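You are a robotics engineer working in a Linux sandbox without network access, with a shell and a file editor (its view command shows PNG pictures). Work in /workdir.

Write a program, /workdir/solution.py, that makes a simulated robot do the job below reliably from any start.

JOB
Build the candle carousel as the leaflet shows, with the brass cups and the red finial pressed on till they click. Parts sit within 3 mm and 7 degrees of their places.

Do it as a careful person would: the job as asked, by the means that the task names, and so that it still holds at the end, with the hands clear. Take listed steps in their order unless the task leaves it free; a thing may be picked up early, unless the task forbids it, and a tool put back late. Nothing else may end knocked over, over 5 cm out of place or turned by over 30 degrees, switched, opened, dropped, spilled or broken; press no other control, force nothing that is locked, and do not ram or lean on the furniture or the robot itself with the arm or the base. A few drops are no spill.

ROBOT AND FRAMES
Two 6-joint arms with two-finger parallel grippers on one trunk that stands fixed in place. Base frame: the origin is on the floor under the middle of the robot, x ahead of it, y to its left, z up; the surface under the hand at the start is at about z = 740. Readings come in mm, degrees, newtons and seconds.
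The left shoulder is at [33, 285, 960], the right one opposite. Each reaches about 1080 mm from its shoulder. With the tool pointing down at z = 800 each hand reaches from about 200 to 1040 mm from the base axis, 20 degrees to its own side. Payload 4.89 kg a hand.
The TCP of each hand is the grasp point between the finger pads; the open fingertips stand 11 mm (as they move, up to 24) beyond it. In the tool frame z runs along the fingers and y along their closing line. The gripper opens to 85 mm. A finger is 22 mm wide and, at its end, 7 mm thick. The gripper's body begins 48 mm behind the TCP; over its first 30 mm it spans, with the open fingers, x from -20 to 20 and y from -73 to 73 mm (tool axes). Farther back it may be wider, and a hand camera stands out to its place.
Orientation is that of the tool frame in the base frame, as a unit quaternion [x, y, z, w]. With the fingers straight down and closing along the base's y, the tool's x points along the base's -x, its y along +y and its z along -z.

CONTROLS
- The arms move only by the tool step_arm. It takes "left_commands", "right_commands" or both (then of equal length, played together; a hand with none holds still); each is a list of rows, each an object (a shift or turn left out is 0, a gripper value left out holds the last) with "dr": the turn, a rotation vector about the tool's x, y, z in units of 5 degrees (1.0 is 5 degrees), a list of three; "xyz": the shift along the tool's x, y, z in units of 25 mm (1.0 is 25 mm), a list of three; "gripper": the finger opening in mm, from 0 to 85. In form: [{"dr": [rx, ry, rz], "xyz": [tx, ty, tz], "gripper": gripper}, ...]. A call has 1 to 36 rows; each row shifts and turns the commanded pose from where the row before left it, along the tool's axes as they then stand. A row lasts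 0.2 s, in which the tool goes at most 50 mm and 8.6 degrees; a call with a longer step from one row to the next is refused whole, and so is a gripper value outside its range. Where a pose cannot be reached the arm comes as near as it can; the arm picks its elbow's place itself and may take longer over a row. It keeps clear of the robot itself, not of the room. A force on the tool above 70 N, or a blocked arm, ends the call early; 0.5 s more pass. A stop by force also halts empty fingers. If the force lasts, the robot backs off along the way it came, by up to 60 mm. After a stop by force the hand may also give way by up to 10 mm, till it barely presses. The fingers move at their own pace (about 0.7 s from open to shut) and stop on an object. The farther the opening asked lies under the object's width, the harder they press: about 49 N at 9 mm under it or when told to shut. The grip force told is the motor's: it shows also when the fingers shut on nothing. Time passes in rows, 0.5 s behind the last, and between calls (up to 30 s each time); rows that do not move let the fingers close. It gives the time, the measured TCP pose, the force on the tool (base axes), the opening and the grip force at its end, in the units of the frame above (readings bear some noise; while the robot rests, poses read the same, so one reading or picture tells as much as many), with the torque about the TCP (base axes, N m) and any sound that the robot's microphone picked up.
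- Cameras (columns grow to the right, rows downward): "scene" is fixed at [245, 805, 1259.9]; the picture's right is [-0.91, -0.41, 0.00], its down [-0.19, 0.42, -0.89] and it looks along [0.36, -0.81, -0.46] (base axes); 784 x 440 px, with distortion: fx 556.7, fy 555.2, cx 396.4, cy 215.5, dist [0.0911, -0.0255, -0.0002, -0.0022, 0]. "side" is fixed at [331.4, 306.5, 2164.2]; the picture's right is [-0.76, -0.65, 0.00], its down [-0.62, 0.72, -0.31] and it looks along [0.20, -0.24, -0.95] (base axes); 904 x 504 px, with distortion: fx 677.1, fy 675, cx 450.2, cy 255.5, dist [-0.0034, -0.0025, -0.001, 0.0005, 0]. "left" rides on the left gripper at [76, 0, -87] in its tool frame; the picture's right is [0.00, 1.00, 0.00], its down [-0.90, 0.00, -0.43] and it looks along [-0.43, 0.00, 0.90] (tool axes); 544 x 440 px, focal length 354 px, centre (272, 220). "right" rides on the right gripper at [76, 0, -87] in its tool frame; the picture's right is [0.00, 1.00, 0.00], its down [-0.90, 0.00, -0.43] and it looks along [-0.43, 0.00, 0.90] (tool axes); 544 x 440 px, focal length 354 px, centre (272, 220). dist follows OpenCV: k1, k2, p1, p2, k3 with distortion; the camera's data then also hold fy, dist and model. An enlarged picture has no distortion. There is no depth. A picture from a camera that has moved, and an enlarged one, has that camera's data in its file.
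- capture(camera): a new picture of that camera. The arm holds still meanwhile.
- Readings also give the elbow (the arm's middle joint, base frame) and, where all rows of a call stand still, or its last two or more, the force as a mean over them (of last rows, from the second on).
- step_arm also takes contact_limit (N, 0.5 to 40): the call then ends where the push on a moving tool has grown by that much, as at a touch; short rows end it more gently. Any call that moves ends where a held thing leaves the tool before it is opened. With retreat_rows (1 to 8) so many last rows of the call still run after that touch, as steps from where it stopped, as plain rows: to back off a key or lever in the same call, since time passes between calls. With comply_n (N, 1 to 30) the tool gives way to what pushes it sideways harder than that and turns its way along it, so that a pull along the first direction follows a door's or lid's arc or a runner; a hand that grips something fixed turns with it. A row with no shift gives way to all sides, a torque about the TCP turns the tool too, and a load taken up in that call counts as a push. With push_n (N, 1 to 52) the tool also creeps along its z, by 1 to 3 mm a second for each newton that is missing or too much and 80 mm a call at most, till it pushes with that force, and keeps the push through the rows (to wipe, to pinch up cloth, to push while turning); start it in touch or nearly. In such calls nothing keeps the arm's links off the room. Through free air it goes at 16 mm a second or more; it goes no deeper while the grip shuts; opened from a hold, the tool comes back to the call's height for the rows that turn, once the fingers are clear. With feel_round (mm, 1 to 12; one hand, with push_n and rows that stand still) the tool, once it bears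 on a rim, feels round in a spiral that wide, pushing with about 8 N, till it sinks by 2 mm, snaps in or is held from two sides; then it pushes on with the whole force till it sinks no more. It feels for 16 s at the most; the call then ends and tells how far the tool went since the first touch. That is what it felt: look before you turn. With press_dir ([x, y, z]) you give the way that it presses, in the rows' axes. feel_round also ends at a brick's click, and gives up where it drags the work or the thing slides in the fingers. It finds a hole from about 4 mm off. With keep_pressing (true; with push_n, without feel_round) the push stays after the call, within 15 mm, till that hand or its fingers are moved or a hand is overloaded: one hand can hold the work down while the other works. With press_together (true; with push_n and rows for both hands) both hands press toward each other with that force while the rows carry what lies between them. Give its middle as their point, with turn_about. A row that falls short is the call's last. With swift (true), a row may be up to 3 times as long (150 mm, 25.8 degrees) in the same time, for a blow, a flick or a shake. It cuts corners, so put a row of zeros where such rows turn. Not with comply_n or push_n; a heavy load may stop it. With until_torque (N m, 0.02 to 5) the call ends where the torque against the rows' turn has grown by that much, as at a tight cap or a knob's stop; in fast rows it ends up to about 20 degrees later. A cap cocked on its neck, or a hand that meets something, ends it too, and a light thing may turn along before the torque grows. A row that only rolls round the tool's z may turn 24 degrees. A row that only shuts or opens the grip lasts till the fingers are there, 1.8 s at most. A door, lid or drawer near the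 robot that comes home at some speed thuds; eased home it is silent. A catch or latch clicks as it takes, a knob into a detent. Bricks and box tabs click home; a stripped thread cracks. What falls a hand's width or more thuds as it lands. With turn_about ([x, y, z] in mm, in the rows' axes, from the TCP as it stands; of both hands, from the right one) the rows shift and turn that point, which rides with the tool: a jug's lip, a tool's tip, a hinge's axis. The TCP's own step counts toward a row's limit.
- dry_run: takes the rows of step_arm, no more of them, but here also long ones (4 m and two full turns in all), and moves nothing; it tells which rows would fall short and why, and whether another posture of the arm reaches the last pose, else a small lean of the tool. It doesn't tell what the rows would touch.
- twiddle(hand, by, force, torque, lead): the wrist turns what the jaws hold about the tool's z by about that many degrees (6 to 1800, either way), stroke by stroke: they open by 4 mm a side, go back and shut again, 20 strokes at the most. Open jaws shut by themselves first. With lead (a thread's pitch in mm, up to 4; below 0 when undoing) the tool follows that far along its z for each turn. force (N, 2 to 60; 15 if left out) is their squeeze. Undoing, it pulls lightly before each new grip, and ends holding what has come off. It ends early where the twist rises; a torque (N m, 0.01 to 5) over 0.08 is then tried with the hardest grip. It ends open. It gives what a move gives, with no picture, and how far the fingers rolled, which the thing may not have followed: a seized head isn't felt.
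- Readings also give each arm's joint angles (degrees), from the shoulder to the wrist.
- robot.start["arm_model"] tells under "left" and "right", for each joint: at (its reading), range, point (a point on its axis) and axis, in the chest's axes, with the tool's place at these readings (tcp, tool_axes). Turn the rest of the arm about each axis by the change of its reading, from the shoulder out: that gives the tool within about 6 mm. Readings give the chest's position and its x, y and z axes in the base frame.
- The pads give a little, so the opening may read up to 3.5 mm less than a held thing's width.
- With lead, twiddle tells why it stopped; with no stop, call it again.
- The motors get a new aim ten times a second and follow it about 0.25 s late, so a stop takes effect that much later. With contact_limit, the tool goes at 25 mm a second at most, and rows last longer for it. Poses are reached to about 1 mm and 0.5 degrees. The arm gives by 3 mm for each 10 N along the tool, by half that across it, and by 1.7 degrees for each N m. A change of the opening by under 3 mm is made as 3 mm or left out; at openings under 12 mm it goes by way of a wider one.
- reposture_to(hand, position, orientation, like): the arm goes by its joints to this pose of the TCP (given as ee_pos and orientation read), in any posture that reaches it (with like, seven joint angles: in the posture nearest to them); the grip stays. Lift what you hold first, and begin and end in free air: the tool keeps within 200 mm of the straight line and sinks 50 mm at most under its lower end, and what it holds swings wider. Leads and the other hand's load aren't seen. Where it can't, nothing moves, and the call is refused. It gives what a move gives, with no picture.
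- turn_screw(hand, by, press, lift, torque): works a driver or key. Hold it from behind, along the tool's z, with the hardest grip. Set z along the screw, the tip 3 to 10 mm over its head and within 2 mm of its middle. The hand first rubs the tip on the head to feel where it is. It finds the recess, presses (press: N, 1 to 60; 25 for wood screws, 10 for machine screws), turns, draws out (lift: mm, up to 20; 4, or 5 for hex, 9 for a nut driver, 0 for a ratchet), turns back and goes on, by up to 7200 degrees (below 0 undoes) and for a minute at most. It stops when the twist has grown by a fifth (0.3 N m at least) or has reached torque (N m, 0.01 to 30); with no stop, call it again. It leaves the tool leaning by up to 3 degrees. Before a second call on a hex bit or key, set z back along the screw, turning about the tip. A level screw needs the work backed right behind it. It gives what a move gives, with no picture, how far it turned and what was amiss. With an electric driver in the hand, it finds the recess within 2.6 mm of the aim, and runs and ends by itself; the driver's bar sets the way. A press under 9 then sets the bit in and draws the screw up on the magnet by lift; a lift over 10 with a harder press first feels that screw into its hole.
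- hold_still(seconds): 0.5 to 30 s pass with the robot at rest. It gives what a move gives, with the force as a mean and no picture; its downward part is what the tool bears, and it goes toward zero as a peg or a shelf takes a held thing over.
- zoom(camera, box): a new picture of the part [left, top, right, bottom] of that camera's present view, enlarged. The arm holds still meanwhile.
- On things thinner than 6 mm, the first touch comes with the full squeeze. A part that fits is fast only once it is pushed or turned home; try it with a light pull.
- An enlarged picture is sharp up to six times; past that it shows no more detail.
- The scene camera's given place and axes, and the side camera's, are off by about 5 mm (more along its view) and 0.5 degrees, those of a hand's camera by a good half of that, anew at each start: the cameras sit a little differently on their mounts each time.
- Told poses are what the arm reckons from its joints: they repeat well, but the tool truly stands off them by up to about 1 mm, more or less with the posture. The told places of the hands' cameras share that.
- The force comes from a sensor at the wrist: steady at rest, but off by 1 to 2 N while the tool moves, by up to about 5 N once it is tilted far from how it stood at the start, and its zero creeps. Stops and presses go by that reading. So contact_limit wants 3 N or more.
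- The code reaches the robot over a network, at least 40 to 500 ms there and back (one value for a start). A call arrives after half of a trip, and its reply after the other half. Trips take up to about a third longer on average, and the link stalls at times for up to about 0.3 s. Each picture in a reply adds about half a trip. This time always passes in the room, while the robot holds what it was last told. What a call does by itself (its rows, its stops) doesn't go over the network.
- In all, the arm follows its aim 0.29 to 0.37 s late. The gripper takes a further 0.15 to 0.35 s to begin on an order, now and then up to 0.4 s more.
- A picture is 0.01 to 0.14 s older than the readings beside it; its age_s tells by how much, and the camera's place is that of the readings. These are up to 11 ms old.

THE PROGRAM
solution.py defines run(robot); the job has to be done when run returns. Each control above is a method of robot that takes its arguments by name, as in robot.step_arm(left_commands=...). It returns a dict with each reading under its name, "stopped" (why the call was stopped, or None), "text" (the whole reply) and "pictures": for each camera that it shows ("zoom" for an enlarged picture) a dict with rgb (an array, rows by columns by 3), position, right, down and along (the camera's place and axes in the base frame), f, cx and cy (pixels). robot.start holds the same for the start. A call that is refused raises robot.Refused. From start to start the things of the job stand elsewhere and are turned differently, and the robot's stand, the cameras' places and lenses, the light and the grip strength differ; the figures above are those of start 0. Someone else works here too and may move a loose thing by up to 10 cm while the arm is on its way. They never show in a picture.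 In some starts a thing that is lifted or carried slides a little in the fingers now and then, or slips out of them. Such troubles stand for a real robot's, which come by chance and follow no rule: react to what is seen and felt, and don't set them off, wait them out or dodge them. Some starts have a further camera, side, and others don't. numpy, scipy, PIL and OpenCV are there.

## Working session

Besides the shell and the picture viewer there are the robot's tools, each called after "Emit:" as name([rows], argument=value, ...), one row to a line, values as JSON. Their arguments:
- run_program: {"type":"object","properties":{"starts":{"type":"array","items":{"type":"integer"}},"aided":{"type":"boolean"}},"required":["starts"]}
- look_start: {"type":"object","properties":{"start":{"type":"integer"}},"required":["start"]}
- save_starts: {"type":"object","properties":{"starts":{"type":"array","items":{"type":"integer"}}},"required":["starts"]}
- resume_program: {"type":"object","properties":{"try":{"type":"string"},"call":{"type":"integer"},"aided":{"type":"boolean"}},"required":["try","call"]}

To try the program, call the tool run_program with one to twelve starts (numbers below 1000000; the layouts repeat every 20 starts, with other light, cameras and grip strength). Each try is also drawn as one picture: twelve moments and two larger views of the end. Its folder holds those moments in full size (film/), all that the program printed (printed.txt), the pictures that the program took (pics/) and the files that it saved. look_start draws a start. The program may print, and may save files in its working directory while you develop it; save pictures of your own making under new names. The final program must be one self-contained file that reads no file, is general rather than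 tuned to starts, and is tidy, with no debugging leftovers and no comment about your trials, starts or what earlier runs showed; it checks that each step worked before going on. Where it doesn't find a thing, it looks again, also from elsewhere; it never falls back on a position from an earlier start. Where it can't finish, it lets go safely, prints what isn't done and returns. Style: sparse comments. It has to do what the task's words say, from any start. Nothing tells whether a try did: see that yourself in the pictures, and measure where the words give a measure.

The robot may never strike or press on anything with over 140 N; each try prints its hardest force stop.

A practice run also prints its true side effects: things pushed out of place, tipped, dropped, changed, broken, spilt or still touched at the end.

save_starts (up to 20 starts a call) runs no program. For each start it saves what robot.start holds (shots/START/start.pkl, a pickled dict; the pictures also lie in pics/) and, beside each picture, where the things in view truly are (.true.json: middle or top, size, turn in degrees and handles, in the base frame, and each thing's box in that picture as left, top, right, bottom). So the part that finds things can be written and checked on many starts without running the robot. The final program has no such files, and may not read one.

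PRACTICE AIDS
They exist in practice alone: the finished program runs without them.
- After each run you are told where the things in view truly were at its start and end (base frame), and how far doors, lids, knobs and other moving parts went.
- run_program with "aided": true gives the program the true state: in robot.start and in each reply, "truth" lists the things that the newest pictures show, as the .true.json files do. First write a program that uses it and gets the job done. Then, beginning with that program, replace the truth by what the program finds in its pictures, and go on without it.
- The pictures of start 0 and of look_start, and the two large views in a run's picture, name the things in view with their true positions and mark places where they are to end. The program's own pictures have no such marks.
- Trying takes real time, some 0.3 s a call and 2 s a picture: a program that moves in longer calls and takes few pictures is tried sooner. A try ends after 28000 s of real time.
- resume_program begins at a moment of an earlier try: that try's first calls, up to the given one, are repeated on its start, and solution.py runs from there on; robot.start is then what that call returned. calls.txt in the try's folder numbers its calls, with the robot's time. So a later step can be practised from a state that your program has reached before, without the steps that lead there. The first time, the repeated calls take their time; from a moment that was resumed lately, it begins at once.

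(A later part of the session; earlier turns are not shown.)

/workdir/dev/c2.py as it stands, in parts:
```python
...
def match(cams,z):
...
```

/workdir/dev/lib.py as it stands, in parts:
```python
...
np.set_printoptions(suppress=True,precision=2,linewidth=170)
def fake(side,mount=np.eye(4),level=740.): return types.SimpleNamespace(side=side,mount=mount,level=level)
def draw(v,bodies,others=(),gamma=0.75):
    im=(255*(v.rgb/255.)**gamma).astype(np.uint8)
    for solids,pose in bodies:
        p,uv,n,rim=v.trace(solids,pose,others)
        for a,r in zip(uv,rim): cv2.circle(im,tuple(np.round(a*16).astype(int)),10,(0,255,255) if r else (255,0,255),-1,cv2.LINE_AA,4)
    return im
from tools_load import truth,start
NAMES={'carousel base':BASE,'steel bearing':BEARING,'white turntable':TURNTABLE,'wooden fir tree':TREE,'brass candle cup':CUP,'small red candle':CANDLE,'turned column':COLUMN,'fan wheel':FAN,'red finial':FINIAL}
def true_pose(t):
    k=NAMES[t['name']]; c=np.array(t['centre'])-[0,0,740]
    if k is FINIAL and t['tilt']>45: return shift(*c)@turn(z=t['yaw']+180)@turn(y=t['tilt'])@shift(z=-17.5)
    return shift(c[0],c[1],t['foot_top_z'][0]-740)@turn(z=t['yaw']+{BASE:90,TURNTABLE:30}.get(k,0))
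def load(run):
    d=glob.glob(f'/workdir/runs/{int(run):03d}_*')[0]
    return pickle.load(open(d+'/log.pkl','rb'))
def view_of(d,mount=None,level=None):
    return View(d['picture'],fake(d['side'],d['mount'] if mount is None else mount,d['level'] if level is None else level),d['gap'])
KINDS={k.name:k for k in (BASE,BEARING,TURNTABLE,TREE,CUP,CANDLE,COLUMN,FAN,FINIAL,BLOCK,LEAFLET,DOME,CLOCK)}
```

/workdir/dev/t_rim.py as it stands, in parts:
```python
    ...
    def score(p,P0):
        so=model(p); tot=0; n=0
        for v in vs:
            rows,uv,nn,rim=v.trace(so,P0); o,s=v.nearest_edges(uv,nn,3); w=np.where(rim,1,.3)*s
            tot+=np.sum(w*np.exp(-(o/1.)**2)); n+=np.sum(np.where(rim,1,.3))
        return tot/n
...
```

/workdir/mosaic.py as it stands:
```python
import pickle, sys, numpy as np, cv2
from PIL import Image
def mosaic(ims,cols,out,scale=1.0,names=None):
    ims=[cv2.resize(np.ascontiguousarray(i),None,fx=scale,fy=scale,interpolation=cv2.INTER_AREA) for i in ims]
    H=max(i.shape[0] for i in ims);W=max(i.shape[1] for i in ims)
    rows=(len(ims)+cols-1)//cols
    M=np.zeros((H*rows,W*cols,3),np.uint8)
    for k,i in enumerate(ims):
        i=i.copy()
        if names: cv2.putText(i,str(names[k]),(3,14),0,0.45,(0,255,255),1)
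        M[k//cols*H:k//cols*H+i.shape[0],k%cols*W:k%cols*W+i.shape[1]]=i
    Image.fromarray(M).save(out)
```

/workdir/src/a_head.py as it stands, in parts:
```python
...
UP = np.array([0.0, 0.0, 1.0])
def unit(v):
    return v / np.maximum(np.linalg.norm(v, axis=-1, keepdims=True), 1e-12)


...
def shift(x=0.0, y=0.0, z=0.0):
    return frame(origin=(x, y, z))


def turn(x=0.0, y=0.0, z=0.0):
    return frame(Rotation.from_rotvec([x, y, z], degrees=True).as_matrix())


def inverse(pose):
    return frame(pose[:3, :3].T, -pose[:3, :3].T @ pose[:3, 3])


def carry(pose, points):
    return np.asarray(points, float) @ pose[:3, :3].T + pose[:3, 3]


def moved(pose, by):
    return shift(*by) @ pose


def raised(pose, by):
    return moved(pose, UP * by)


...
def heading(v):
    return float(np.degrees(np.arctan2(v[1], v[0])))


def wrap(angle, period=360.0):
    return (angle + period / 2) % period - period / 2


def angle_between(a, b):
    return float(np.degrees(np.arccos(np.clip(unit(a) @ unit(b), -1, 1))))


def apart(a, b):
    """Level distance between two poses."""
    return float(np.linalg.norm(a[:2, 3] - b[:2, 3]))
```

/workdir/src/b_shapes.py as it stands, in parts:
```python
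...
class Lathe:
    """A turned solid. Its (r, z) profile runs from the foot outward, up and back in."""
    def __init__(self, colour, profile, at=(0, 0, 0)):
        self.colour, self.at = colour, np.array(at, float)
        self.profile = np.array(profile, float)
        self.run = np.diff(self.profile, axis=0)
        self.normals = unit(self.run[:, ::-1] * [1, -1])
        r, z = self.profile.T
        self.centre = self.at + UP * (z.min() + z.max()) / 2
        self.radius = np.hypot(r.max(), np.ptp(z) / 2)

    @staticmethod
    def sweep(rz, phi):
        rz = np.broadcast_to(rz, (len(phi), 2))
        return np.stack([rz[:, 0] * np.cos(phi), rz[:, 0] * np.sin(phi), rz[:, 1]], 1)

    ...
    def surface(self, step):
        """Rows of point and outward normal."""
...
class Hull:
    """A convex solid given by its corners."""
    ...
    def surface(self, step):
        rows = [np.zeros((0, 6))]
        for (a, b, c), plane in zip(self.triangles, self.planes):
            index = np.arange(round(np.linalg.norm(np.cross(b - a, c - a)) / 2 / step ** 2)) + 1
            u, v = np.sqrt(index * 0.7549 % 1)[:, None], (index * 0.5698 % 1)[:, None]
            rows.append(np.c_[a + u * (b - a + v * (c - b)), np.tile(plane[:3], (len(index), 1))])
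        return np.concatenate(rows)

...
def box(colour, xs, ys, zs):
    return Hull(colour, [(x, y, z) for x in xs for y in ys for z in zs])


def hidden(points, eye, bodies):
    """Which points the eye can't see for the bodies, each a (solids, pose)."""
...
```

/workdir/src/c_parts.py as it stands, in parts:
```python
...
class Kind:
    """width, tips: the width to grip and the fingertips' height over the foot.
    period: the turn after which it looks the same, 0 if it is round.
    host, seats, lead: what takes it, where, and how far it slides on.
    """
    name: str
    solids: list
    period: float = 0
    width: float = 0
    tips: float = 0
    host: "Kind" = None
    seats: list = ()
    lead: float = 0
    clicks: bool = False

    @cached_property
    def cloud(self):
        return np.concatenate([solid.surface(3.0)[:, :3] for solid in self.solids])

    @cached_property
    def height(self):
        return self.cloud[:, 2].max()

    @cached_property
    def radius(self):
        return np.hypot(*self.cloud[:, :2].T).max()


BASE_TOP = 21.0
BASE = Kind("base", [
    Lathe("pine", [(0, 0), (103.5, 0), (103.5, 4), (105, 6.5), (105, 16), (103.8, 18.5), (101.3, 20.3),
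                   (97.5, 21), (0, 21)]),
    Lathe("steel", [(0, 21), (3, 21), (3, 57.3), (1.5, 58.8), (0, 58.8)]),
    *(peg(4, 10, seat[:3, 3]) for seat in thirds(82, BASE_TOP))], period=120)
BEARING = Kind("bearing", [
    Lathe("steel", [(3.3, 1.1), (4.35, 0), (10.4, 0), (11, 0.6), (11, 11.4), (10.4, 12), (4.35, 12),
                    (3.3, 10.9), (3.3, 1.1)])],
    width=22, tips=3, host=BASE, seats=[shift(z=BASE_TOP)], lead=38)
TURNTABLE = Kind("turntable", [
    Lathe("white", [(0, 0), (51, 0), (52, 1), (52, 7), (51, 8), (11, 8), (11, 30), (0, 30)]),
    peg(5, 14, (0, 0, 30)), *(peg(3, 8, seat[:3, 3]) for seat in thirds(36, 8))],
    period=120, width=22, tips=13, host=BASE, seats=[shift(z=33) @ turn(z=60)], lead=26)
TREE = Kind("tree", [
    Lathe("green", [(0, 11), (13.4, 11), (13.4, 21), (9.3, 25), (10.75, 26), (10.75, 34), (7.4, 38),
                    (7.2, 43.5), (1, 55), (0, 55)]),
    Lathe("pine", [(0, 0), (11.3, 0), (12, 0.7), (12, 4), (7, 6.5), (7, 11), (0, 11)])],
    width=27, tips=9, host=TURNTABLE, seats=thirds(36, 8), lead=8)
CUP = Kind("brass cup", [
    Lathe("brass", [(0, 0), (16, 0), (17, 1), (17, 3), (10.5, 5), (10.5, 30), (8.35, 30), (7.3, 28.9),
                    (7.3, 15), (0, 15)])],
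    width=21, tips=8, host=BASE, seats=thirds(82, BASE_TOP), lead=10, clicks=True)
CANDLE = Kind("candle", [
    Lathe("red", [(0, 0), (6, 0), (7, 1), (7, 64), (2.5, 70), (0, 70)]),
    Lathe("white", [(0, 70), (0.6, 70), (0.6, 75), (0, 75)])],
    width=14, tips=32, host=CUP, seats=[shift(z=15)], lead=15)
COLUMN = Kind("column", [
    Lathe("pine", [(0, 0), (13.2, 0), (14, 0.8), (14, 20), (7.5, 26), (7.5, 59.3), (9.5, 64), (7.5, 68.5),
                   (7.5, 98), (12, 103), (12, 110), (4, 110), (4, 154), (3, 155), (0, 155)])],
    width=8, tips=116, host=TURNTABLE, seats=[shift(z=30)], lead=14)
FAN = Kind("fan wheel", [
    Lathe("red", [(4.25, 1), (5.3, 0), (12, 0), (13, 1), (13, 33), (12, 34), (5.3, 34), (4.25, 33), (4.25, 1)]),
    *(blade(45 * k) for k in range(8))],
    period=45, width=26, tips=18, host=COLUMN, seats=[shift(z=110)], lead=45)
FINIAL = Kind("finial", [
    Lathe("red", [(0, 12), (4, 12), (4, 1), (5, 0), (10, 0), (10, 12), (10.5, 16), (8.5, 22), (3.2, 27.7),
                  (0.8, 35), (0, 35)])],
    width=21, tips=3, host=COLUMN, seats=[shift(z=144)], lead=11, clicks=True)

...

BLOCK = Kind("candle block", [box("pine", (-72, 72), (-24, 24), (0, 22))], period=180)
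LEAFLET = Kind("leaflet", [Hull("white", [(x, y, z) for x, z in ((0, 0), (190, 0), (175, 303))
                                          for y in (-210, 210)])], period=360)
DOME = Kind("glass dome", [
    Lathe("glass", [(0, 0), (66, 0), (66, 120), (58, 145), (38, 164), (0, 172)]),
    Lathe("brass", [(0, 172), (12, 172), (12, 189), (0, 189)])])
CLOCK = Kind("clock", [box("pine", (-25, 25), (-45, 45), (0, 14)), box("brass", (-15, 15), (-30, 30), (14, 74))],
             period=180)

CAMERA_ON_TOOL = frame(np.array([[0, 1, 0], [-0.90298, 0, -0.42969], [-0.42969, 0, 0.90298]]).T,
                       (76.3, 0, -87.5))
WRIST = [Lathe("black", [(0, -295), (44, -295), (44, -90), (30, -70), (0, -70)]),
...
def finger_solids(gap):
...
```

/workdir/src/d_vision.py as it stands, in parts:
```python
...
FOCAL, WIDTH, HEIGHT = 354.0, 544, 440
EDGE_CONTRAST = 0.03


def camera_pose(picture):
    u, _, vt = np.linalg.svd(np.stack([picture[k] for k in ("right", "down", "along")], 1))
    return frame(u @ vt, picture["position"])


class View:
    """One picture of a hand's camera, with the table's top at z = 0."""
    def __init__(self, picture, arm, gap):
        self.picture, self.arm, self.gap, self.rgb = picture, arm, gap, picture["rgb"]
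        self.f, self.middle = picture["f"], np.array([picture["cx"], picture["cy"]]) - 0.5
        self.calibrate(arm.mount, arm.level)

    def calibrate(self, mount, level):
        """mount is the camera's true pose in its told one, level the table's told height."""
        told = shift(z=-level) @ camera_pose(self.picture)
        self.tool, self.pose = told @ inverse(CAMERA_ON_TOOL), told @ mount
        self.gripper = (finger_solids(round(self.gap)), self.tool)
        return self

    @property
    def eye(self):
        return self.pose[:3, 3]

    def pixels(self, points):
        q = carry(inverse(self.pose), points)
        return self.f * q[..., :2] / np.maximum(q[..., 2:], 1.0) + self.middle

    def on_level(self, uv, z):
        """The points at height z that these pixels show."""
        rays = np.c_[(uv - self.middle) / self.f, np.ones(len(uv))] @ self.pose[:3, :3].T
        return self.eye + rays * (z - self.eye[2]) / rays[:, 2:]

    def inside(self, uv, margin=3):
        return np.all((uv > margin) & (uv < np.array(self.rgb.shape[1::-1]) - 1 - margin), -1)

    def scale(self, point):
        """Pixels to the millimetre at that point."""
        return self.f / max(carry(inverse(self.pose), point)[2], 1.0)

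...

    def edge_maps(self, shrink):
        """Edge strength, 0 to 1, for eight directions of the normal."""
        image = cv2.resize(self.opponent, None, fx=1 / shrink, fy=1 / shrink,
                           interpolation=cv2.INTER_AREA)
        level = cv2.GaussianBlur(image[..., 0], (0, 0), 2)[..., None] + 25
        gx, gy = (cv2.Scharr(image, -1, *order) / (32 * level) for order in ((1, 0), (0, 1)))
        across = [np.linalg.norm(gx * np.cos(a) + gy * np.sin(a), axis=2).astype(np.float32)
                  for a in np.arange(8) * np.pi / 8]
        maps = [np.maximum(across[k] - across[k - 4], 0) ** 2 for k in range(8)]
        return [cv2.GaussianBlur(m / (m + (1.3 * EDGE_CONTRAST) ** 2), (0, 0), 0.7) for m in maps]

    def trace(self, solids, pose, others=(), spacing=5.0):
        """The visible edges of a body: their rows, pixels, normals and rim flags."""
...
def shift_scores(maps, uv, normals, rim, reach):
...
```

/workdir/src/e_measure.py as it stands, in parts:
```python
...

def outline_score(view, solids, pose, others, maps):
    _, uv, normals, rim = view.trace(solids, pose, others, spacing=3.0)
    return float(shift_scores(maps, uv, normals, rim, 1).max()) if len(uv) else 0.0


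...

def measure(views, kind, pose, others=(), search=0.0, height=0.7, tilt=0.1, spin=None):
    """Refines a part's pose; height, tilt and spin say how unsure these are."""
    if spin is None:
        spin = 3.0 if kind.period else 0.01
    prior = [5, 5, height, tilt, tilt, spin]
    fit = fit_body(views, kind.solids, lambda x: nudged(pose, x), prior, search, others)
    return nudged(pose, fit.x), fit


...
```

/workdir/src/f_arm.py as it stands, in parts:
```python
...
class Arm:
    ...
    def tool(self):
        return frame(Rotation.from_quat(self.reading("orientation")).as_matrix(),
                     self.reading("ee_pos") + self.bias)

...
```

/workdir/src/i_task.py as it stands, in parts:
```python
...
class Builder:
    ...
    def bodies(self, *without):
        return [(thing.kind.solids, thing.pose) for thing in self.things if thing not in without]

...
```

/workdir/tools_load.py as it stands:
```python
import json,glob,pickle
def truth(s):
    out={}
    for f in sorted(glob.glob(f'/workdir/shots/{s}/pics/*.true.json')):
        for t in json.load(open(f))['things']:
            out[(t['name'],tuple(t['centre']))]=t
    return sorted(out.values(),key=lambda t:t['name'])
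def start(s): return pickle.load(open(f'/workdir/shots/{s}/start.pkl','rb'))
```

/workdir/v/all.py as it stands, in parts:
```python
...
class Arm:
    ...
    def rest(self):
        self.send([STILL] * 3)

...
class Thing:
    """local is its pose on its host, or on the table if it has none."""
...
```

```bash
cd /workdir; ls runs; grep -v "^  #" runs/008_start0/log.txt | cut -c1-200 | tail -72
```

```text
002_start0
003_start0
004_start0
005_start19
006_start0
007_start0
008_start0
#144 inspect brass cup at [729.12 -45.96   0.07] x=[-0.27  0.59  0.21 -0.    0.01  0.  ] s=0.76 n=277 | true-est [-0.12 -0.03 -0.07] tilt 0
#147 inspect base at [522.72  58.23  -0.21] x=[ 0.49  1.85  0.09 -0.02 -0.   -0.01] s=0.87 n=203 | true-est [ 0.21 -0.33 -0.19] tilt 0
#149 hold brass cup x=[ 0.04 -0.06 -0.15  0.15] sd=[0.21 0.25 0.26 0.05] s=0.72 n=314 held=[-0.16 -0.23 30.92] | true-est [0.16 0.5  0.15] tilt 0
#150 crept off=[ 0.05 -0.01  1.59] F=[-0.6  0.1  0.5]
#156 snapped True
#156 pressed off=[ 0.15 -0.01 -1.91] F=[ 3.1 -0.8  0. ]
#159 inspect brass cup at [466.6  117.81  20.8 ] x=[ 0.3   0.06  0.09  0.05 -0.01 -0.  ] s=0.81 n=407 | true-est [-0.63 -0.85  0.2 ] tilt 0
#161 inspect brass cup at [ 808.47 -101.46   -0.04] x=[ 0.47  0.54 -0.04  0.01  0.01  0.  ] s=0.81 n=406 | true-est [-0.47 -0.54  0.04] tilt 0
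#165 inspect brass cup at [ 808.23 -100.73   -0.06] x=[-0.23  0.73 -0.01 -0.01 -0.    0.  ] s=0.75 n=322 | true-est [-0.24 -0.27  0.06] tilt 0
#168 inspect base at [523.17  57.89  -0.23] x=[ 0.44 -0.33 -0.02  0.01 -0.01 -0.15] s=0.90 n=176 | true-est [-0.23  0.01 -0.17] tilt 0
#170 hold brass cup x=[-0.01 -0.08 -0.06  0.01] sd=[0.2  0.24 0.26 0.05] s=0.76 n=362 held=[ 0.03  0.02 31.17] | true-est [-0.4  -0.23  0.43] tilt 0
#171 crept off=[-0.07 -0.15  1.27] F=[-0.1  0.4  0.9]
#176 snapped True
#176 pressed off=[ 0.13  0.35 -2.73] F=[ 2.5  1.6 -0.6]
#179 inspect brass cup at [499.85 -20.43  21.06] x=[ 0.09  0.18 -0.01  0.02 -0.   -0.  ] s=0.84 n=408 | true-est [ 0.12 -0.61 -0.06] tilt 0
#183 inspect brass cup at [802.04  89.51  -1.07] x=[ 0.04 -1.49 -1.07  0.02 -0.    0.  ] s=0.85 n=404 | true-est [-0.04  1.5   1.07] tilt 0
#187 inspect brass cup at [801.88  88.94  -1.49] x=[-0.16 -0.57 -0.41 -0.    0.    0.  ] s=0.76 n=320 | true-est [0.12 1.07 1.49] tilt 0
#190 inspect base at [522.08  57.53  -0.25] x=[-1.08 -0.36 -0.02  0.    0.   -0.17] s=0.93 n=132 | true-est [ 0.86  0.38 -0.14] tilt 0
#192 hold brass cup x=[-0.22  0.05 -0.03 -0.14] sd=[0.21 0.25 0.26 0.04] s=0.73 n=366 held=[ 0.11 -0.01 32.43] | true-est [0.27 1.23 1.64] tilt 0
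#193 crept off=[ 0.16 -0.54  0.49] F=[ 0.2 -0.4  0.8]
#199 snapped True
#199 pressed off=[ 0.76 -0.24 -3.51] F=[2.5 1.  0.6]
#202 inspect brass cup at [602.19  75.86  20.41] x=[ 0.23 -0.48 -0.12  0.03 -0.01 -0.  ] s=0.81 n=405 | true-est [0.79 1.1  0.59] tilt 0
#205 inspect candle at [ 618.66 -290.14    5.82] x=[ 0.66 -0.14 -0.18 -0.01  0.01  0.  ] s=0.92 n=137 | true-est [-0.67  0.13  0.18] tilt 0
#209 inspect candle at [ 619.24 -290.33    5.73] x=[ 0.58 -0.19 -0.09  0.   -0.    0.  ] s=0.63 n=104 | true-est [-1.24  0.32  0.27] tilt 1
#213 inspect base at [522.75  58.    -0.24] x=[ 0.66  0.46  0.01 -0.01 -0.01  0.02] s=0.87 n=106 | true-est [ 0.2  -0.09 -0.16] tilt 0
#214 inspect brass cup at [466.27 117.5   20.78] x=[-0.64 -0.36  0.02  0.05 -0.03 -0.  ] s=0.90 n=433 | true-est [-0.29 -0.52  0.22] tilt 0
#216 hold candle x=[0.03 0.49 0.59 0.15] sd=[1.12 1.13 0.63 0.07] s=0.75 n=160 held=[-1.9  -0.32 56.08] | true-est [-1.33 -0.41 -0.1 ] tilt 0
#217 crept off=[ 0.71  0.56 12.76] F=[ 0.7  0.1 -0.7]
#220 inspect candle at [466.4  117.88  35.77] x=[ 0.11  0.37 -0.01  0.01  0.01 -0.  ] s=0.92 n=150 | true-est [-0.46  0.07  0.23] tilt 0
#222 inspect candle at [ 607.07 -246.56    5.82] x=[ 0.07  0.44 -0.18 -0.01  0.01  0.  ] s=0.93 n=137 | true-est [-0.07 -0.44  0.18] tilt 0
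#226 inspect candle at [ 607.49 -246.53    5.77] x=[ 0.42  0.04 -0.04  0.   -0.01  0.  ] s=0.63 n=104 | true-est [-0.49  0.52  0.23] tilt 0
#229 inspect base at [522.86  58.04  -0.23] x=[ 0.12  0.04  0.01  0.01 -0.01  0.  ] s=0.91 n=162 | true-est [ 0.08 -0.13 -0.17] tilt 0
#230 inspect brass cup at [499.46 -20.43  21.02] x=[ 0.11 -0.2  -0.02  0.07 -0.03 -0.  ] s=0.90 n=432 | true-est [ 0.52 -0.59 -0.02] tilt 0
#232 hold candle x=[-1.5   1.16  1.39  0.18] sd=[1.06 1.15 0.61 0.08] s=0.76 n=156 held=[-0.47 -0.58 56.65] | true-est [-0.67  0.09  0.32] tilt 0
#233 crept off=[ 0.26  0.19 -0.16] F=[0.  0.7 0.8]
#236 inspect candle at [499.56 -20.29  36.01] x=[ 0.08  0.12 -0.01  0.01  0.01 -0.  ] s=0.92 n=147 | true-est [-0.61  0.24 -0.01] tilt 0
#238 inspect candle at [ 595.47 -203.01    5.93] x=[ 0.47 -0.01 -0.07  0.02  0.01  0.  ] s=0.92 n=137 | true-est [-0.48  0.02  0.07] tilt 0
#242 inspect candle at [ 595.47 -203.05    6.03] x=[ 0.   -0.04  0.1   0.    0.    0.  ] s=0.85 n=84 | true-est [-0.48  0.06 -0.03] tilt 0
#245 inspect base at [522.45  58.41  -0.21] x=[-0.42  0.37  0.02  0.   -0.   -0.  ] s=0.97 n=103 | true-est [ 0.5  -0.5  -0.19] tilt 0
#246 inspect brass cup at [602.36  77.46  20.5 ] x=[-0.18  0.69  0.02  0.03 -0.03  0.  ] s=0.88 n=430 | true-est [ 0.62 -0.49  0.5 ] tilt 0
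#248 hold candle x=[-0.28  0.4   0.25 -0.01] sd=[1.05 1.1  0.59 0.07] s=0.73 n=152 held=[ 0.22 -0.15 55.89] | true-est [-0.26  0.07  0.44] tilt 0
#249 crept off=[0.16 0.37 0.83] F=[-0.6  0.4  0.5]
#252 inspect candle at [602.98  77.74  35.5 ] x=[ 0.6   0.25  0.    0.01  0.01 -0.  ] s=0.93 n=150 | true-est [-0.02 -0.8   0.5 ] tilt 0
#256 inspect column at [773.96 146.1   -0.19] x=[-0.04 -0.9  -0.19  0.03 -0.03  0.  ] s=0.80 n=265 | true-est [ 0.09  0.94 -0.31] tilt 0
#260 inspect column at [773.84 145.83  -0.25] x=[-0.12 -0.27 -0.06  0.03 -0.01  0.  ] s=0.77 n=221 | true-est [0.22 1.25 0.75] tilt 0
#263 inspect base at [522.17  56.98  -0.27] x=[-0.27 -1.42 -0.06  0.    0.    0.01] s=0.89 n=134 | true-est [ 0.77  0.93 -0.13] tilt 0
#264 inspect turntable at [522.25  56.99  32.37] x=[-0.41  0.06 -0.05  0.01 -0.01  0.03] s=0.81 n=440 | true-est [-0.29  0.95  0.63] tilt 0
#266 hold column x=[-0.14  0.67 -0.16 -0.1 ] sd=[0.77 0.93 0.27 0.09] s=0.77 n=231 held=[ -1.07   0.13 139.08] | true-est [0.42 1.12 0.36] tilt 1
#267 crept off=[-0.56  0.2   0.58] F=[0.3 0.4 0.5]
#270 inspect column at [521.89  56.59  62.36] x=[-0.41 -0.49 -0.01  0.07 -0.06  0.  ] s=0.80 n=264 | true-est [0.06 1.3  0.14] tilt 0
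#273 inspect fan wheel at [ 793.02 -307.44    0.46] x=[ 0.02  0.56  0.46 -0.   -0.01  0.43] s=0.89 n=867 | true-est [-0.02 -0.56 -0.46] tilt 0
#277 inspect fan wheel at [ 792.88 -307.21    0.84] x=[-0.14  0.23  0.38 -0.02  0.    0.03] s=0.86 n=877 | true-est [ 0.12  0.2  -0.84] tilt 0
#281 inspect base at [522.96  58.14  -0.28] x=[ 0.78  1.16 -0.01 -0.    0.    0.  ] s=0.94 n=35 | true-est [-0.01 -0.23 -0.12] tilt 0
#282 inspect column at [522.04  58.1   62.35] x=[-0.64  0.35  0.    0.04  0.   -0.  ] s=0.80 n=184 | true-est [-0.09 -0.15  0.15] tilt 0
#284 hold fan wheel x=[-0.    0.23  0.22  0.02] sd=[0.16 0.18 0.2  0.06] s=0.79 n=873 held=[-0.38 -0.34 40.49] | true-est [-0.39  0.47 -0.37] tilt 0
#285 crept off=[-0.45 -0.13  1.59] F=[-0.2  0.3  1. ]
#288 inspect fan wheel at [522.59  58.42 172.42] x=[ 0.47  0.24  0.07  0.01 -0.02  0.12] s=0.81 n=839 | true-est [-0.6  -0.43  0.58] tilt 0
#292 inspect finial at [845.19 209.43   9.49] x=[-0.9  -1.1  -0.9   0.24 -0.01 -0.96] s=0.83 n=145 | true-est [0.61 1.12 0.83] tilt 88
#296 inspect finial at [845.03 208.77   9.08] x=[-0.15 -0.67 -0.41 -0.21  0.01  0.4 ] s=0.84 n=144 | true-est [0.88 1.78 1.3 ] tilt 88
#299 hold finial x=[-0.05  0.58  0.19  0.11] sd=[0.5  0.81 0.48 0.04] s=0.81 n=163 held=[-10.97  -0.16  27.76] | true-est [ 0.64 -0.75  0.79] tilt 0
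#300 down off=[ 0.48 -0.65 -1.31] F=[-1.1 -1.6 -0.5]
#304 inspect finial at [791.26 238.42  -1.49] x=[ 0.9  -0.94 -0.18  0.01 -0.01 -0.  ] s=0.95 n=150 | true-est [-0.25  0.59  0.99] tilt 0
#308 inspect finial at [791.53 238.12  -1.86] x=[ 0.27 -0.3  -0.37  0.   -0.    0.  ] s=0.93 n=139 | true-est [-0.53  0.89  2.36] tilt 0
#312 inspect base at [522.69  57.2   -0.32] x=[-0.27 -0.95 -0.04  0.    0.    0.  ] s=0.95 n=80 | true-est [ 0.26  0.72 -0.08] tilt 0
#313 inspect column at [522.24  56.96  62.31] x=[ 0.47 -0.19  0.    0.01 -0.01  0.  ] s=0.86 n=73 | true-est [-0.29  0.99  0.19] tilt 0
#315 hold finial x=[-0.48  0.47  0.03  0.05] sd=[0.64 0.73 0.69 0.04] s=0.88 n=158 held=[ 0.45 -0.16 26.8 ] | true-est [-0.96  1.97  1.78] tilt 0
#316 crept off=[-0.34  0.16  0.54] F=[-0.1  0.   1.3]
#319 snapped True
#319 pressed off=[-0.14  0.16 -0.76] F=[ 0.4 -0.3  1.3]
#322 inspect finial at [521.88  57.08 206.32] x=[-0.45  0.03  0.01  0.    0.   -0.  ] s=0.92 n=119 | true-est [0.11 0.91 1.18] tilt 0
cpu 67 pictures 102
```

View /workdir/runs/008_start0/film.png

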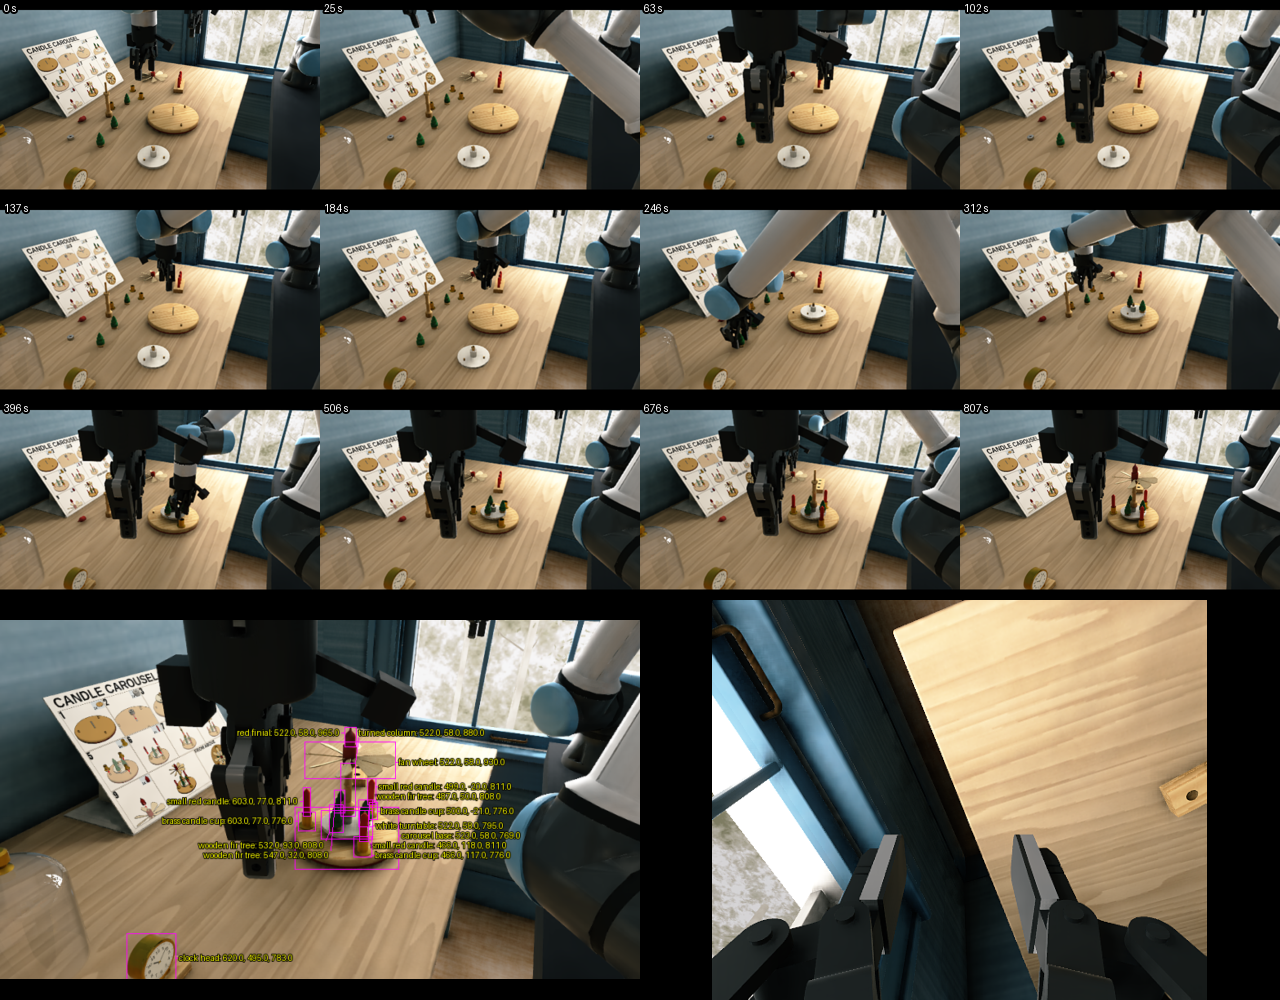

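```bash
cd /workdir/dev; cat > t_s.py <<'E'
exec(open('lib.py').read())
L=load(8); V=L['views']
last={s:[d for d in V if d['side']==s][-1] for s in('left','right')}
vs=[view_of(d,last[d['side']]['mount'],last[d['side']]['level']) for d in V if d.get('tag')=='survey']
th=[d for d in V if d['n']>16][0]['things']
B=[(KINDS[n].solids,p) for n,p,_ in th if n in('leaflet','glass dome','clock')]
print([(t['name'],t['centre'],t['size'],t['yaw'],t['foot_top_z']) for t in L['start_truth'] if t['name'] not in NAMES])
mosaic([draw(v,B,gamma=.8) for v in vs[4:6]],2,'../v/a.png',1.2)
E
python3 t_s.py
```

```text
[('candle block', [607.0, -247.0, 751.0], [144.0, 48.0, 22.0], 105.0, [740.0, 762.0]), ('clock head', [620.0, 495.0, 783.0], [58.0, 27.0, 72.0], -90.0, [747.0, 819.0]), ('carousel leaflet', [1014.0, 20.0, 873.0], [420.0, 193.0, 265.0], -90.0, [740.0, 1005.0]), ('clear dome', [795.0, 530.0, 834.0], [132.0, 132.0, 189.0], 90.0, [740.0, 929.0])]
```

View /workdir/v/a.png

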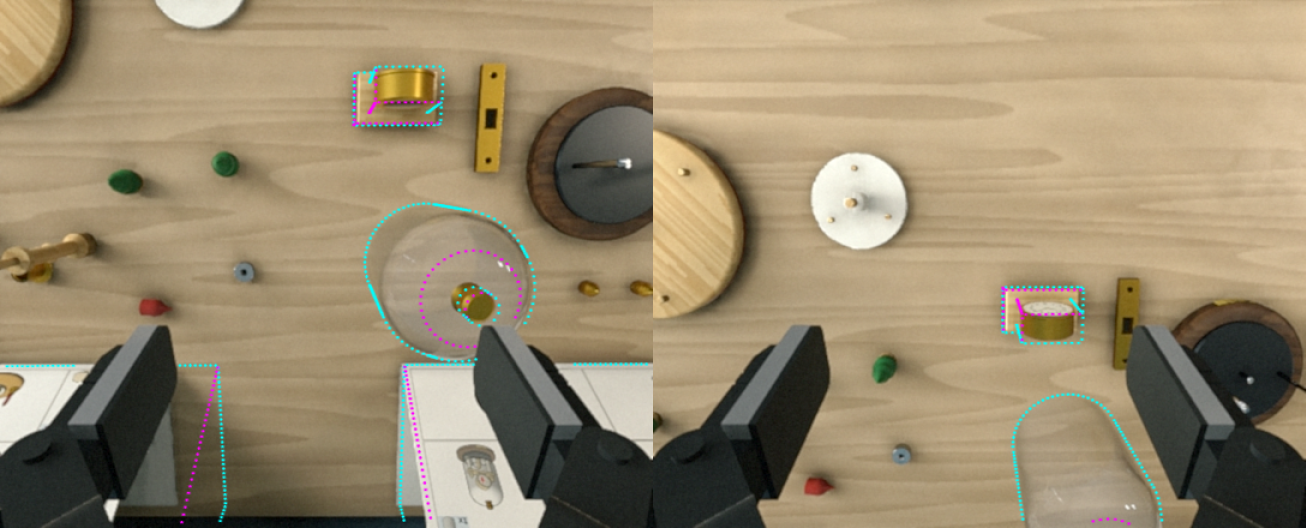

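```bash
cd /workdir; python3 - <<'E'
s=open('src/c_parts.py').read()
a=s.index('BLOCK = Kind'); b=s.index('CAMERA_ON_TOOL =')
s=s[:a]+'''BLOCK = Kind("candle block", [box("pine", (-72, 72), (-24, 24), (0, 22))], period=180)
LEAFLET = Kind("leaflet", [Hull("white", [(x, y, z) for x, z in ((0, 0), (193, 0), (153, 265))
                                          for y in (-210, 210)])], period=360)
DOME = Kind("glass dome", [
    Lathe("brass", [(0, 166), (13.5, 166), (13.5, 171), (9.6, 175), (9.6, 189), (0, 189)]),
    Lathe("glass", [(0, 0), (66, 0), (66, 115), (58, 140), (38, 160), (0, 166)])])
CLOCK = Kind("clock", [
    Hull("brass", [(x, 29 * np.cos(a), 50 + 29 * np.sin(a)) for x in (-13, 13) for a in np.arange(16) * np.pi / 8]),
    box("pine", (-24, 24), (-40, 40), (0, 21))], period=180)

'''+s[b:]
s=s.replace('''    host, seats, lead: what''','''    lies: the tilt at which it rests on its side, 0 if it doesn't.
    host, seats, lead: what''')
s=s.replace('''    tips: float = 0
''','''    tips: float = 0
    lies: float = 0
''')
s=s.replace('width=22, tips=3, host','width=22, tips=3, lies=90, host').replace('width=27, tips=9, host','width=27, tips=9, lies=96, host').replace('width=21, tips=8, host','width=21, tips=8, lies=103, host').replace('width=14, tips=32, host','width=14, tips=32, lies=90, host').replace('width=8, tips=116, host','width=8, tips=116, lies=91, host').replace('width=21, tips=3, host','width=21, tips=3, lies=88, host')
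s=s.replace('''        return np.hypot(*self.cloud[:, :2].T).max()
''','''        return np.hypot(*self.cloud[:, :2].T).max()

    def resting(self, tilt, yaw, level=0.0):
        """Its pose when it rests at that tilt, with its middle over the origin."""
        pose = turn(z=yaw) @ turn(y=tilt) @ shift(z=-self.height / 2)
        return raised(pose, level - carry(pose, self.cloud)[:, 2].min() if tilt else level + self.height / 2)
''')
open('src/c_parts.py','w').write(s)

s=open('src/d_vision.py').read()
s=s.replace('''    def edge_maps(self, shrink):
        """Edge strength, 0 to 1, for eight directions of the normal."""
''','''    @cached_property
    def tints(self):
        """Red over green and green over blue, measured against the table's own."""
        logs = np.log(cv2.GaussianBlur(self.rgb.astype(np.float32), (0, 0), 0.8) + 12)
        tints = logs[..., :2] - logs[..., 1:]
        uv = self.pixels(np.mgrid[350:800:10, -350:450:10, 0:1].reshape(3, -1).T)
        u, v = uv[self.inside(uv)].astype(int).T
        return tints - np.median(tints[v, u][self.unmasked([self.gripper])[v, u] > 0], 0)

    def coloured(self, colour):
        """How well each pixel matches a colour, 0 to 1."""
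        low, high, soft = np.array(COLOURS[colour], np.float32)
        return np.clip(np.minimum(self.tints - low, high - self.tints) / soft + 0.5, 0, 1).prod(2)

    def unmasked(self, bodies):
        """1 where a pixel shows none of the bodies."""
        mask = np.ones(self.rgb.shape[:2], np.float32)
        for solids, pose in bodies:
            for solid in solids:
                corners = cv2.convexHull(self.pixels(carry(pose, solid.corners)).round().astype(np.int32))
                cv2.fillConvexPoly(mask, corners, 0)
        return cv2.erode(mask, np.ones((5, 5)))

    @lru_cache(maxsize=32)
    def edge_maps(self, shrink):
        """Edge strength, 0 to 1, for eight directions of the normal."""
''')
s=s.replace('''EDGE_CONTRAST = 0.03
''','''EDGE_CONTRAST = 0.03
GREY = (-0.5, -0.7), (-0.05, -0.09), (0.05, 0.08)
COLOURS = {  # lowest tints, highest tints, softness
    "red": ((0.4, -0.5), (3, 1), (0.3, 0.2)),
    "green": ((-3, -0.2), (-0.4, 1), (0.3, 0.2)),
    "brass": ((-0.12, 0.38), (0.4, 3), (0.1, 0.2)),
    "pine": ((-0.04, 0.065), (0.22, 0.48), (0.04, 0.07)),
    "white": GREY, "steel": GREY}
''')
s=s.replace('''    def pixels(self, points):''','''    @property
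    def projection(self):
        lens = np.array([[self.f, 0, self.middle[0]], [0, self.f, self.middle[1]], [0, 0, 1]])
        return lens @ inverse(self.pose)[:3]

    def pixels(self, points):''')
open('src/d_vision.py','w').write(s)

s=open('src/b_shapes.py').read()
s=s.replace('''        self.radius = np.hypot(r.max(), np.ptp(z) / 2)
''','''        self.radius = np.hypot(r.max(), np.ptp(z) / 2)
        self.corners = self.at + np.concatenate([self.sweep(rz, np.arange(24) * np.pi / 12) for rz in self.profile])
''')
open('src/b_shapes.py','w').write(s)

s=open('src/e_measure.py').read()
a=s.index('def outline_score'); b=s.index('def measure(')
s=s[:a]+'''def outline_score(view, solids, pose, others):
    _, uv, normals, rim = view.trace(solids, pose, others, spacing=2.0)
    return float(shift_scores(view.edge_maps(1), uv, normals, rim, 1).max()) * len(uv) / (len(uv) + 10)


def best_turn(views, kind, pose, others=()):
    """The pose turned about its own axis so that pegs or blades match the pictures."""
    marks = kind.solids[-3:] if kind.period == 120 else kind.solids[1:]
    poses = [pose @ turn(z=a) for a in np.arange(-kind.period / 2, kind.period / 2, 200 / kind.radius)]
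    return max(poses, key=lambda p: sum(outline_score(view, marks, p, others) for view in views))


'''+s[b:]
open('src/e_measure.py','w').write(s)
E
cat > src/h_find.py <<'E'
# ---------------------------------------------------------------- finding

CELL, CORNER, CELLS = 4.0, np.array([220.0, -620.0]), (220, 380)


def colour_score(views, maps, points):
    """For each cell of the table, how much of the points shows the colour if set down there."""
    sums = np.zeros((*CELLS[::-1], 2), np.float32)
    for view, image in zip(views, maps):
        for x, y, z in points + [*CORNER, 0]:
            plane = view.projection @ [[CELL, 0, x], [0, CELL, y], [0, 0, z], [0, 0, 1]]
            sums += cv2.warpPerspective(image, plane, CELLS, flags=cv2.INTER_LINEAR | cv2.WARP_INVERSE_MAP)
    return sums[..., 0] / (sums[..., 1] + 0.25 * len(points))


def candidates(views, kind, stances, known, count):
    """The likeliest poses by colour alone, each with its score."""
    main, maps = kind.solids[0], []
    alike = [([solid for solid in thing.kind.solids
               if thing.kind is LEAFLET or COLOURS.get(solid.colour) is COLOURS[main.colour]], thing.pose)
             for thing in known]
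    for view in views:
        free = view.unmasked([view.gripper, *view.load, *alike])
        maps.append(np.dstack([view.coloured(main.colour) * free, free]))
    skin = main.surface(main.radius / 8)
    skin = skin[np.random.default_rng(0).permutation(len(skin))]
    scores = []
    for stance in stances:
        points, normals = carry(stance, skin[:, :3]), skin[:, 3:] @ stance[:3, :3].T
        inner = (points - 2.5 * normals)[normals[:, 2] > -0.5][:24]
        outer = (points + (8 + main.radius / 4) * unit(normals * [1, 1, 0]))[np.abs(normals[:, 2]) < 0.8][:12]
        scores.append(colour_score(views, maps, inner) - 0.5 * colour_score(views, maps, outer))
    best, which = np.max(scores, 0), np.argmax(scores, 0)
    for _ in range(count):
        row, column = np.unravel_index(best.argmax(), best.shape)
        if best[row, column] < 0.15:
            return
        yield moved(stances[which[row, column]], [*(CORNER + CELL * np.array([column, row])), 0]), best[row, column]
        cv2.circle(best, (int(column), int(row)), int((main.radius / 2 + 10) / CELL), 0, -1)


def examine(views, kind, pose, others):
    """The pose fitted to the views that show it, and how well their edges bear it out."""
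    shown = {view: len(view.trace(kind.solids, pose, others)[0]) / view.scale(pose[:3, 3]) for view in views}
    views = [view for view in sorted(views, key=shown.get, reverse=True)[:3] if shown[view] > 8]
    if not views:
        return pose, 0.0
    unsure = dict(height=1.5, spin=8) if pose[2, 2] > 0.9 else dict(height=1.5, spin=15, tilt=4)
    pose, fit = measure(views, kind, pose, others, search=4 + kind.radius / 8, **unsure)
    if kind.period in (45, 120):
        pose, fit = measure(views, kind, best_turn(views, kind, pose, others), others, height=1.5)
    return pose, fit.support


def overlaps(thing, known):
    """Whether the thing would stand in another one."""
    middle = carry(thing.pose, [thing.kind.solids[0].centre])
    return any(hidden(middle, middle[0] + 1000 * UP, [(other.kind.solids, other.pose)])[0]
               for other in known if other.kind is thing.kind or other.kind in (LEAFLET, BASE, FAN, DOME))


def stances(kind, everywhere):
    if kind is LEAFLET:
        return [np.eye(4)]
    if kind.period == 180:
        return [turn(z=yaw) for yaw in range(0, 180, 15)]
    levels = (0, BASE_TOP) if everywhere else (0,)
    poses = [shift(z=level) for level in levels] + [shift(z=6)] * (kind is CANDLE)
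    if kind is FINIAL or everywhere and kind.lies:
        poses += [kind.resting(kind.lies, yaw, level) for yaw in range(0, 360, 20) for level in levels]
    return poses


def find(views, kind, count, known):
    """Up to count more things of a kind."""
    others, matches, found = [(thing.kind.solids, thing.pose) for thing in known], [], []
    for pose, colour in candidates(views, kind, stances(kind, False), known, count + 3):
        if not overlaps(Thing(kind, pose), known):
            tries = [pose] if pose[2, 2] > 0.9 else [moved(kind.resting(kind.lies, yaw), carry(pose, UP * kind.height / 2) * [1, 1, 0]) for yaw in range(0, 360, 30)]
            pose, support = max((examine(views, kind, pose, others) for pose in tries), key=lambda m: m[1])
            matches.append((support + 0.5 * colour, pose, support, colour))
    for score, pose, *rest in sorted(matches, key=lambda match: -match[0]):
        thing = Thing(kind, pose)
        thing.rest = rest
        if not overlaps(thing, known + found):
            found.append(thing)
    return found
E
python3 - <<'E'
s=open('/workdir/src/d_vision.py').read()
s=s.replace('''        self.calibrate(arm.mount, arm.level)
''','''        self.holding = [(arm.load.kind.solids, arm.held)] if arm.load else []
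        self.calibrate(arm.mount, arm.level)
''')
s=s.replace('''        self.gripper = (finger_solids(round(self.gap)), self.tool)
''','''        self.gripper = (finger_solids(round(self.gap)), self.tool)
        self.load = [(solids, self.tool @ held) for solids, held in self.holding]
''')
open('/workdir/src/d_vision.py','w').write(s)
s=open('/workdir/dev/lib.py').read()
s=s.replace("level=level)\ndef draw","level=level,load=None)\ndef draw")
s=s.replace("'red finial':FINIAL}","'red finial':FINIAL,'candle block':BLOCK,'clear dome':DOME,'clock head':CLOCK,'carousel leaflet':LEAFLET}")
s=s.replace("    if k is FINIAL and","    if k is LEAFLET: return shift(c[0]-96.5,c[1],0)\n    if k is CLOCK: return shift(c[0],c[1],0)\n    if k is FINIAL and")
open('/workdir/dev/lib.py','w').write(s)
E
cat > dev/t_find.py <<'E'
exec(open('lib.py').read())
ORDER=[(LEAFLET,2),(BASE,1),(FAN,1),(TURNTABLE,1),(CANDLE,3),(BLOCK,1),(TREE,3),(CUP,3),(FINIAL,1),(COLUMN,1),(BEARING,1),(CLOCK,1),(DOME,1)]
for run in sys.argv[1:]:
    L=load(run); V=L['views']; T=L.get('start_truth') or L['truth']
    vs=[view_of(d,np.eye(4),740) for d in V if d.get('tag')=='survey'][:6]
    known=[]
    for kind,count in ORDER:
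        t0=time.time(); f=find(vs,kind,count,known); known+=f[:count]; out=[]
        for th in f:
            P=[true_pose(t) for t in T if NAMES.get(t['name']) is kind]
            p=min(P,key=lambda p:apart(p,th.pose)) if P else np.eye(4)
            out.append(f"[{th.rest[0]:.2f} {th.rest[1]:.2f} d={apart(p,th.pose):.0f} z={th.pose[2,3]-p[2,3]:.0f}"+(f" yaw={wrap(heading(p[:3,0])-heading(th.pose[:3,0]),kind.period):.0f}" if kind.period else f" ax={angle_between(p[:3,2],th.pose[:3,2]):.0f}" if kind is FINIAL else '')+']')
        print(run,kind.name,f'{time.time()-t0:.1f}s',*out)
E
cd dev; python3 t_find.py 8 5
```

```text
8 leaflet 0.5s [0.91 0.50 d=697 z=-1 yaw=0] [0.82 0.68 d=2 z=0 yaw=-0] [0.25 0.43 d=906 z=0 yaw=-16] [0.18 0.47 d=170 z=0 yaw=8] [0.11 0.38 d=273 z=1 yaw=-1]
8 base 2.4s [0.81 0.91 d=4 z=1 yaw=0] [0.19 0.45 d=301 z=-0 yaw=-15]
8 fan wheel 2.9s [0.46 0.70 d=5 z=-0 yaw=-6] [0.17 0.66 d=527 z=-0 yaw=11] [0.26 0.33 d=183 z=-0 yaw=-14] [0.22 0.33 d=214 z=1 yaw=4]
8 turntable 1.3s [0.84 0.83 d=4 z=1 yaw=-0] [0.38 0.79 d=467 z=-1 yaw=31] [0.31 0.59 d=503 z=0 yaw=32]
8 candle 0.7s [0.77 0.83 d=3 z=0] [0.76 0.79 d=4 z=-0] [0.70 0.81 d=3 z=0] [0.67 0.37 d=170 z=-6] [0.25 0.40 d=480 z=-6]
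8 candle block 3.2s [0.73 0.78 d=4 z=1 yaw=-1] [0.42 0.60 d=769 z=0 yaw=31] [0.20 0.49 d=706 z=0 yaw=-12]
8 tree 0.5s [0.68 0.89 d=5 z=-0] [0.69 0.86 d=4 z=-0] [0.69 0.85 d=3 z=0] [0.31 0.20 d=13 z=0]
8 brass cup 0.6s [0.76 0.70 d=2 z=1] [0.76 0.66 d=2 z=1] [0.77 0.63 d=4 z=0] [0.47 0.60 d=523 z=0] [0.41 0.62 d=518 z=0] [0.38 0.68 d=545 z=-0]
8 finial 6.7s [0.90 0.79 d=5 z=-0 ax=3] [0.37 0.31 d=10 z=-1 ax=78]
8 column 0.6s [0.81 0.82 d=4 z=0] [0.33 0.57 d=348 z=0] [0.32 0.45 d=304 z=0] [0.20 0.43 d=348 z=0]
8 bearing 0.4s [0.93 0.73 d=4 z=-0] [0.32 0.57 d=371 z=0] [0.30 0.60 d=392 z=-0] [0.31 0.57 d=374 z=0]
8 clock 3.4s [0.50 0.66 d=6 z=-0 yaw=-10] [0.28 0.70 d=93 z=0 yaw=72] [0.28 0.62 d=102 z=0 yaw=74]
8 glass dome 0.6s [0.43 0.75 d=2 z=-0] [0.16 0.65 d=226 z=0] [0.19 0.47 d=212 z=0] [0.17 0.48 d=145 z=-0]
5 leaflet 0.3s [0.60 0.64 d=6 z=-0 yaw=1] [0.42 0.42 d=467 z=0 yaw=-1] [0.37 0.51 d=232 z=-1 yaw=2] [0.30 0.49 d=224 z=0 yaw=3]
5 base 2.3s [0.72 0.85 d=2 z=3 yaw=-1]
5 fan wheel 2.0s [0.86 0.63 d=2 z=5 yaw=-0] [0.19 0.62 d=271 z=-0 yaw=-7] [0.23 0.37 d=179 z=-0 yaw=18] [0.18 0.32 d=203 z=0 yaw=17]
5 turntable 0.9s [0.91 0.80 d=4 z=3 yaw=-0] [0.26 0.67 d=435 z=-0 yaw=-11] [0.10 0.64 d=448 z=0 yaw=-27] [0.12 0.58 d=629 z=-0 yaw=-35]
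5 candle 0.5s [0.90 0.79 d=2 z=-0] [0.90 0.78 d=3 z=-0] [0.87 0.78 d=5 z=-6] [0.28 0.41 d=339 z=-6] [0.15 0.29 d=326 z=0]
5 candle block 2.1s [0.78 0.75 d=459 z=0 yaw=-73] [0.80 0.71 d=775 z=0 yaw=90] [0.36 0.49 d=834 z=0 yaw=49]
5 tree 0.4s [0.70 0.77 d=1 z=0] [0.67 0.73 d=5 z=0] [0.54 0.81 d=3 z=0] [0.05 0.25 d=22 z=0]
5 brass cup 0.4s [0.90 0.70 d=3 z=0] [0.65 0.63 d=4 z=0] [0.63 0.65 d=2 z=0] [0.43 0.52 d=325 z=-0] [0.44 0.47 d=292 z=0] [0.39 0.38 d=14 z=0]
5 finial 5.0s [0.75 0.38 d=7 z=-0 ax=3] [0.34 0.32 d=21 z=-1 ax=170]
5 column 0.4s [0.81 0.80 d=3 z=0] [0.39 0.58 d=336 z=0] [0.42 0.42 d=365 z=-0] [0.26 0.42 d=416 z=0]
5 bearing 0.3s [0.36 0.56 d=381 z=0] [0.21 0.53 d=395 z=-0] [0.07 0.51 d=420 z=0] [0.06 0.51 d=393 z=0]
5 clock 2.3s [0.80 0.68 d=2 z=0 yaw=-0] [0.36 0.57 d=35 z=-0 yaw=-25] [0.33 0.47 d=33 z=-0 yaw=43]
5 glass dome 0.3s [0.18 0.15 d=592 z=-0]
```

```bash
cd /workdir/dev; cat > t_s.py <<'E'
exec(open('lib.py').read())
L=load(8); V={d['n']:d for d in L['views']}
ims=[]
for n in (205,209,216,232):
    d=V[n]; v=view_of(d)
    if d['load']: P=v.tool@d['load'][1]
    else:
        P=min([p for k,p,h in d['things'] if k=='candle'],key=lambda p:apart(p,v.tool)); P=measure([v],CANDLE,P,[(KINDS[k].solids,p) for k,p,h in d['things'] if k=='candle block'],search=3)[0]
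    ims.append(draw(v,[(CANDLE.solids,P)])[:,130:414])
mosaic(ims,4,'../v/a.png',1.1)
E
python3 t_s.py; grep -E "^  #(20[4-9]|21[0-7]) " ../runs/008_start0/log.txt | cut -c1-120
```

```text
  #204 t=512.7 r 27r  [617.5, -289.1, 859.8] F [-0.29, 0.09, -0.19] g 29.9  
  #206 t=514.0 r 2r  [617.5, -289.1, 859.9] F [-0.6, 0.5, 0.0] g 29.9  
  #207 t=517.2 r 12r {'contact_limit': 5} [617.9, -288.8, 802.5] F [0.1, 0.4, -0.3] g 29.9  
  #208 t=519.1 r 3r  [617.9, -288.8, 802.2] F [0.02, 0.26, -0.36] g 13.9  
  #210 t=521.2 r 6r  [617.9, -288.7, 827.2] F [-0.2, -0.2, -1.1] g 13.9  
  #211 t=529.9 r 36r  [493.9, 145.1, 937.0] F [-0.5, -0.5, -0.5] g 13.9  
  #212 t=532.0 r 6r  [493.9, 145.1, 911.9] F [-0.42, 0.14, -0.37] g 13.9  
  #215 t=535.5 r 11r  [464.6, 117.5, 856.4] F [-0.29, 0.3, -0.52] g 13.9  
  #217 t=538.4 r 17r {'contact_limit': 4} [465.3, 117.4, 845.0] F [0.7, 0.1, -0.7] g 13.9 stopped in row 11 (right hand)
```

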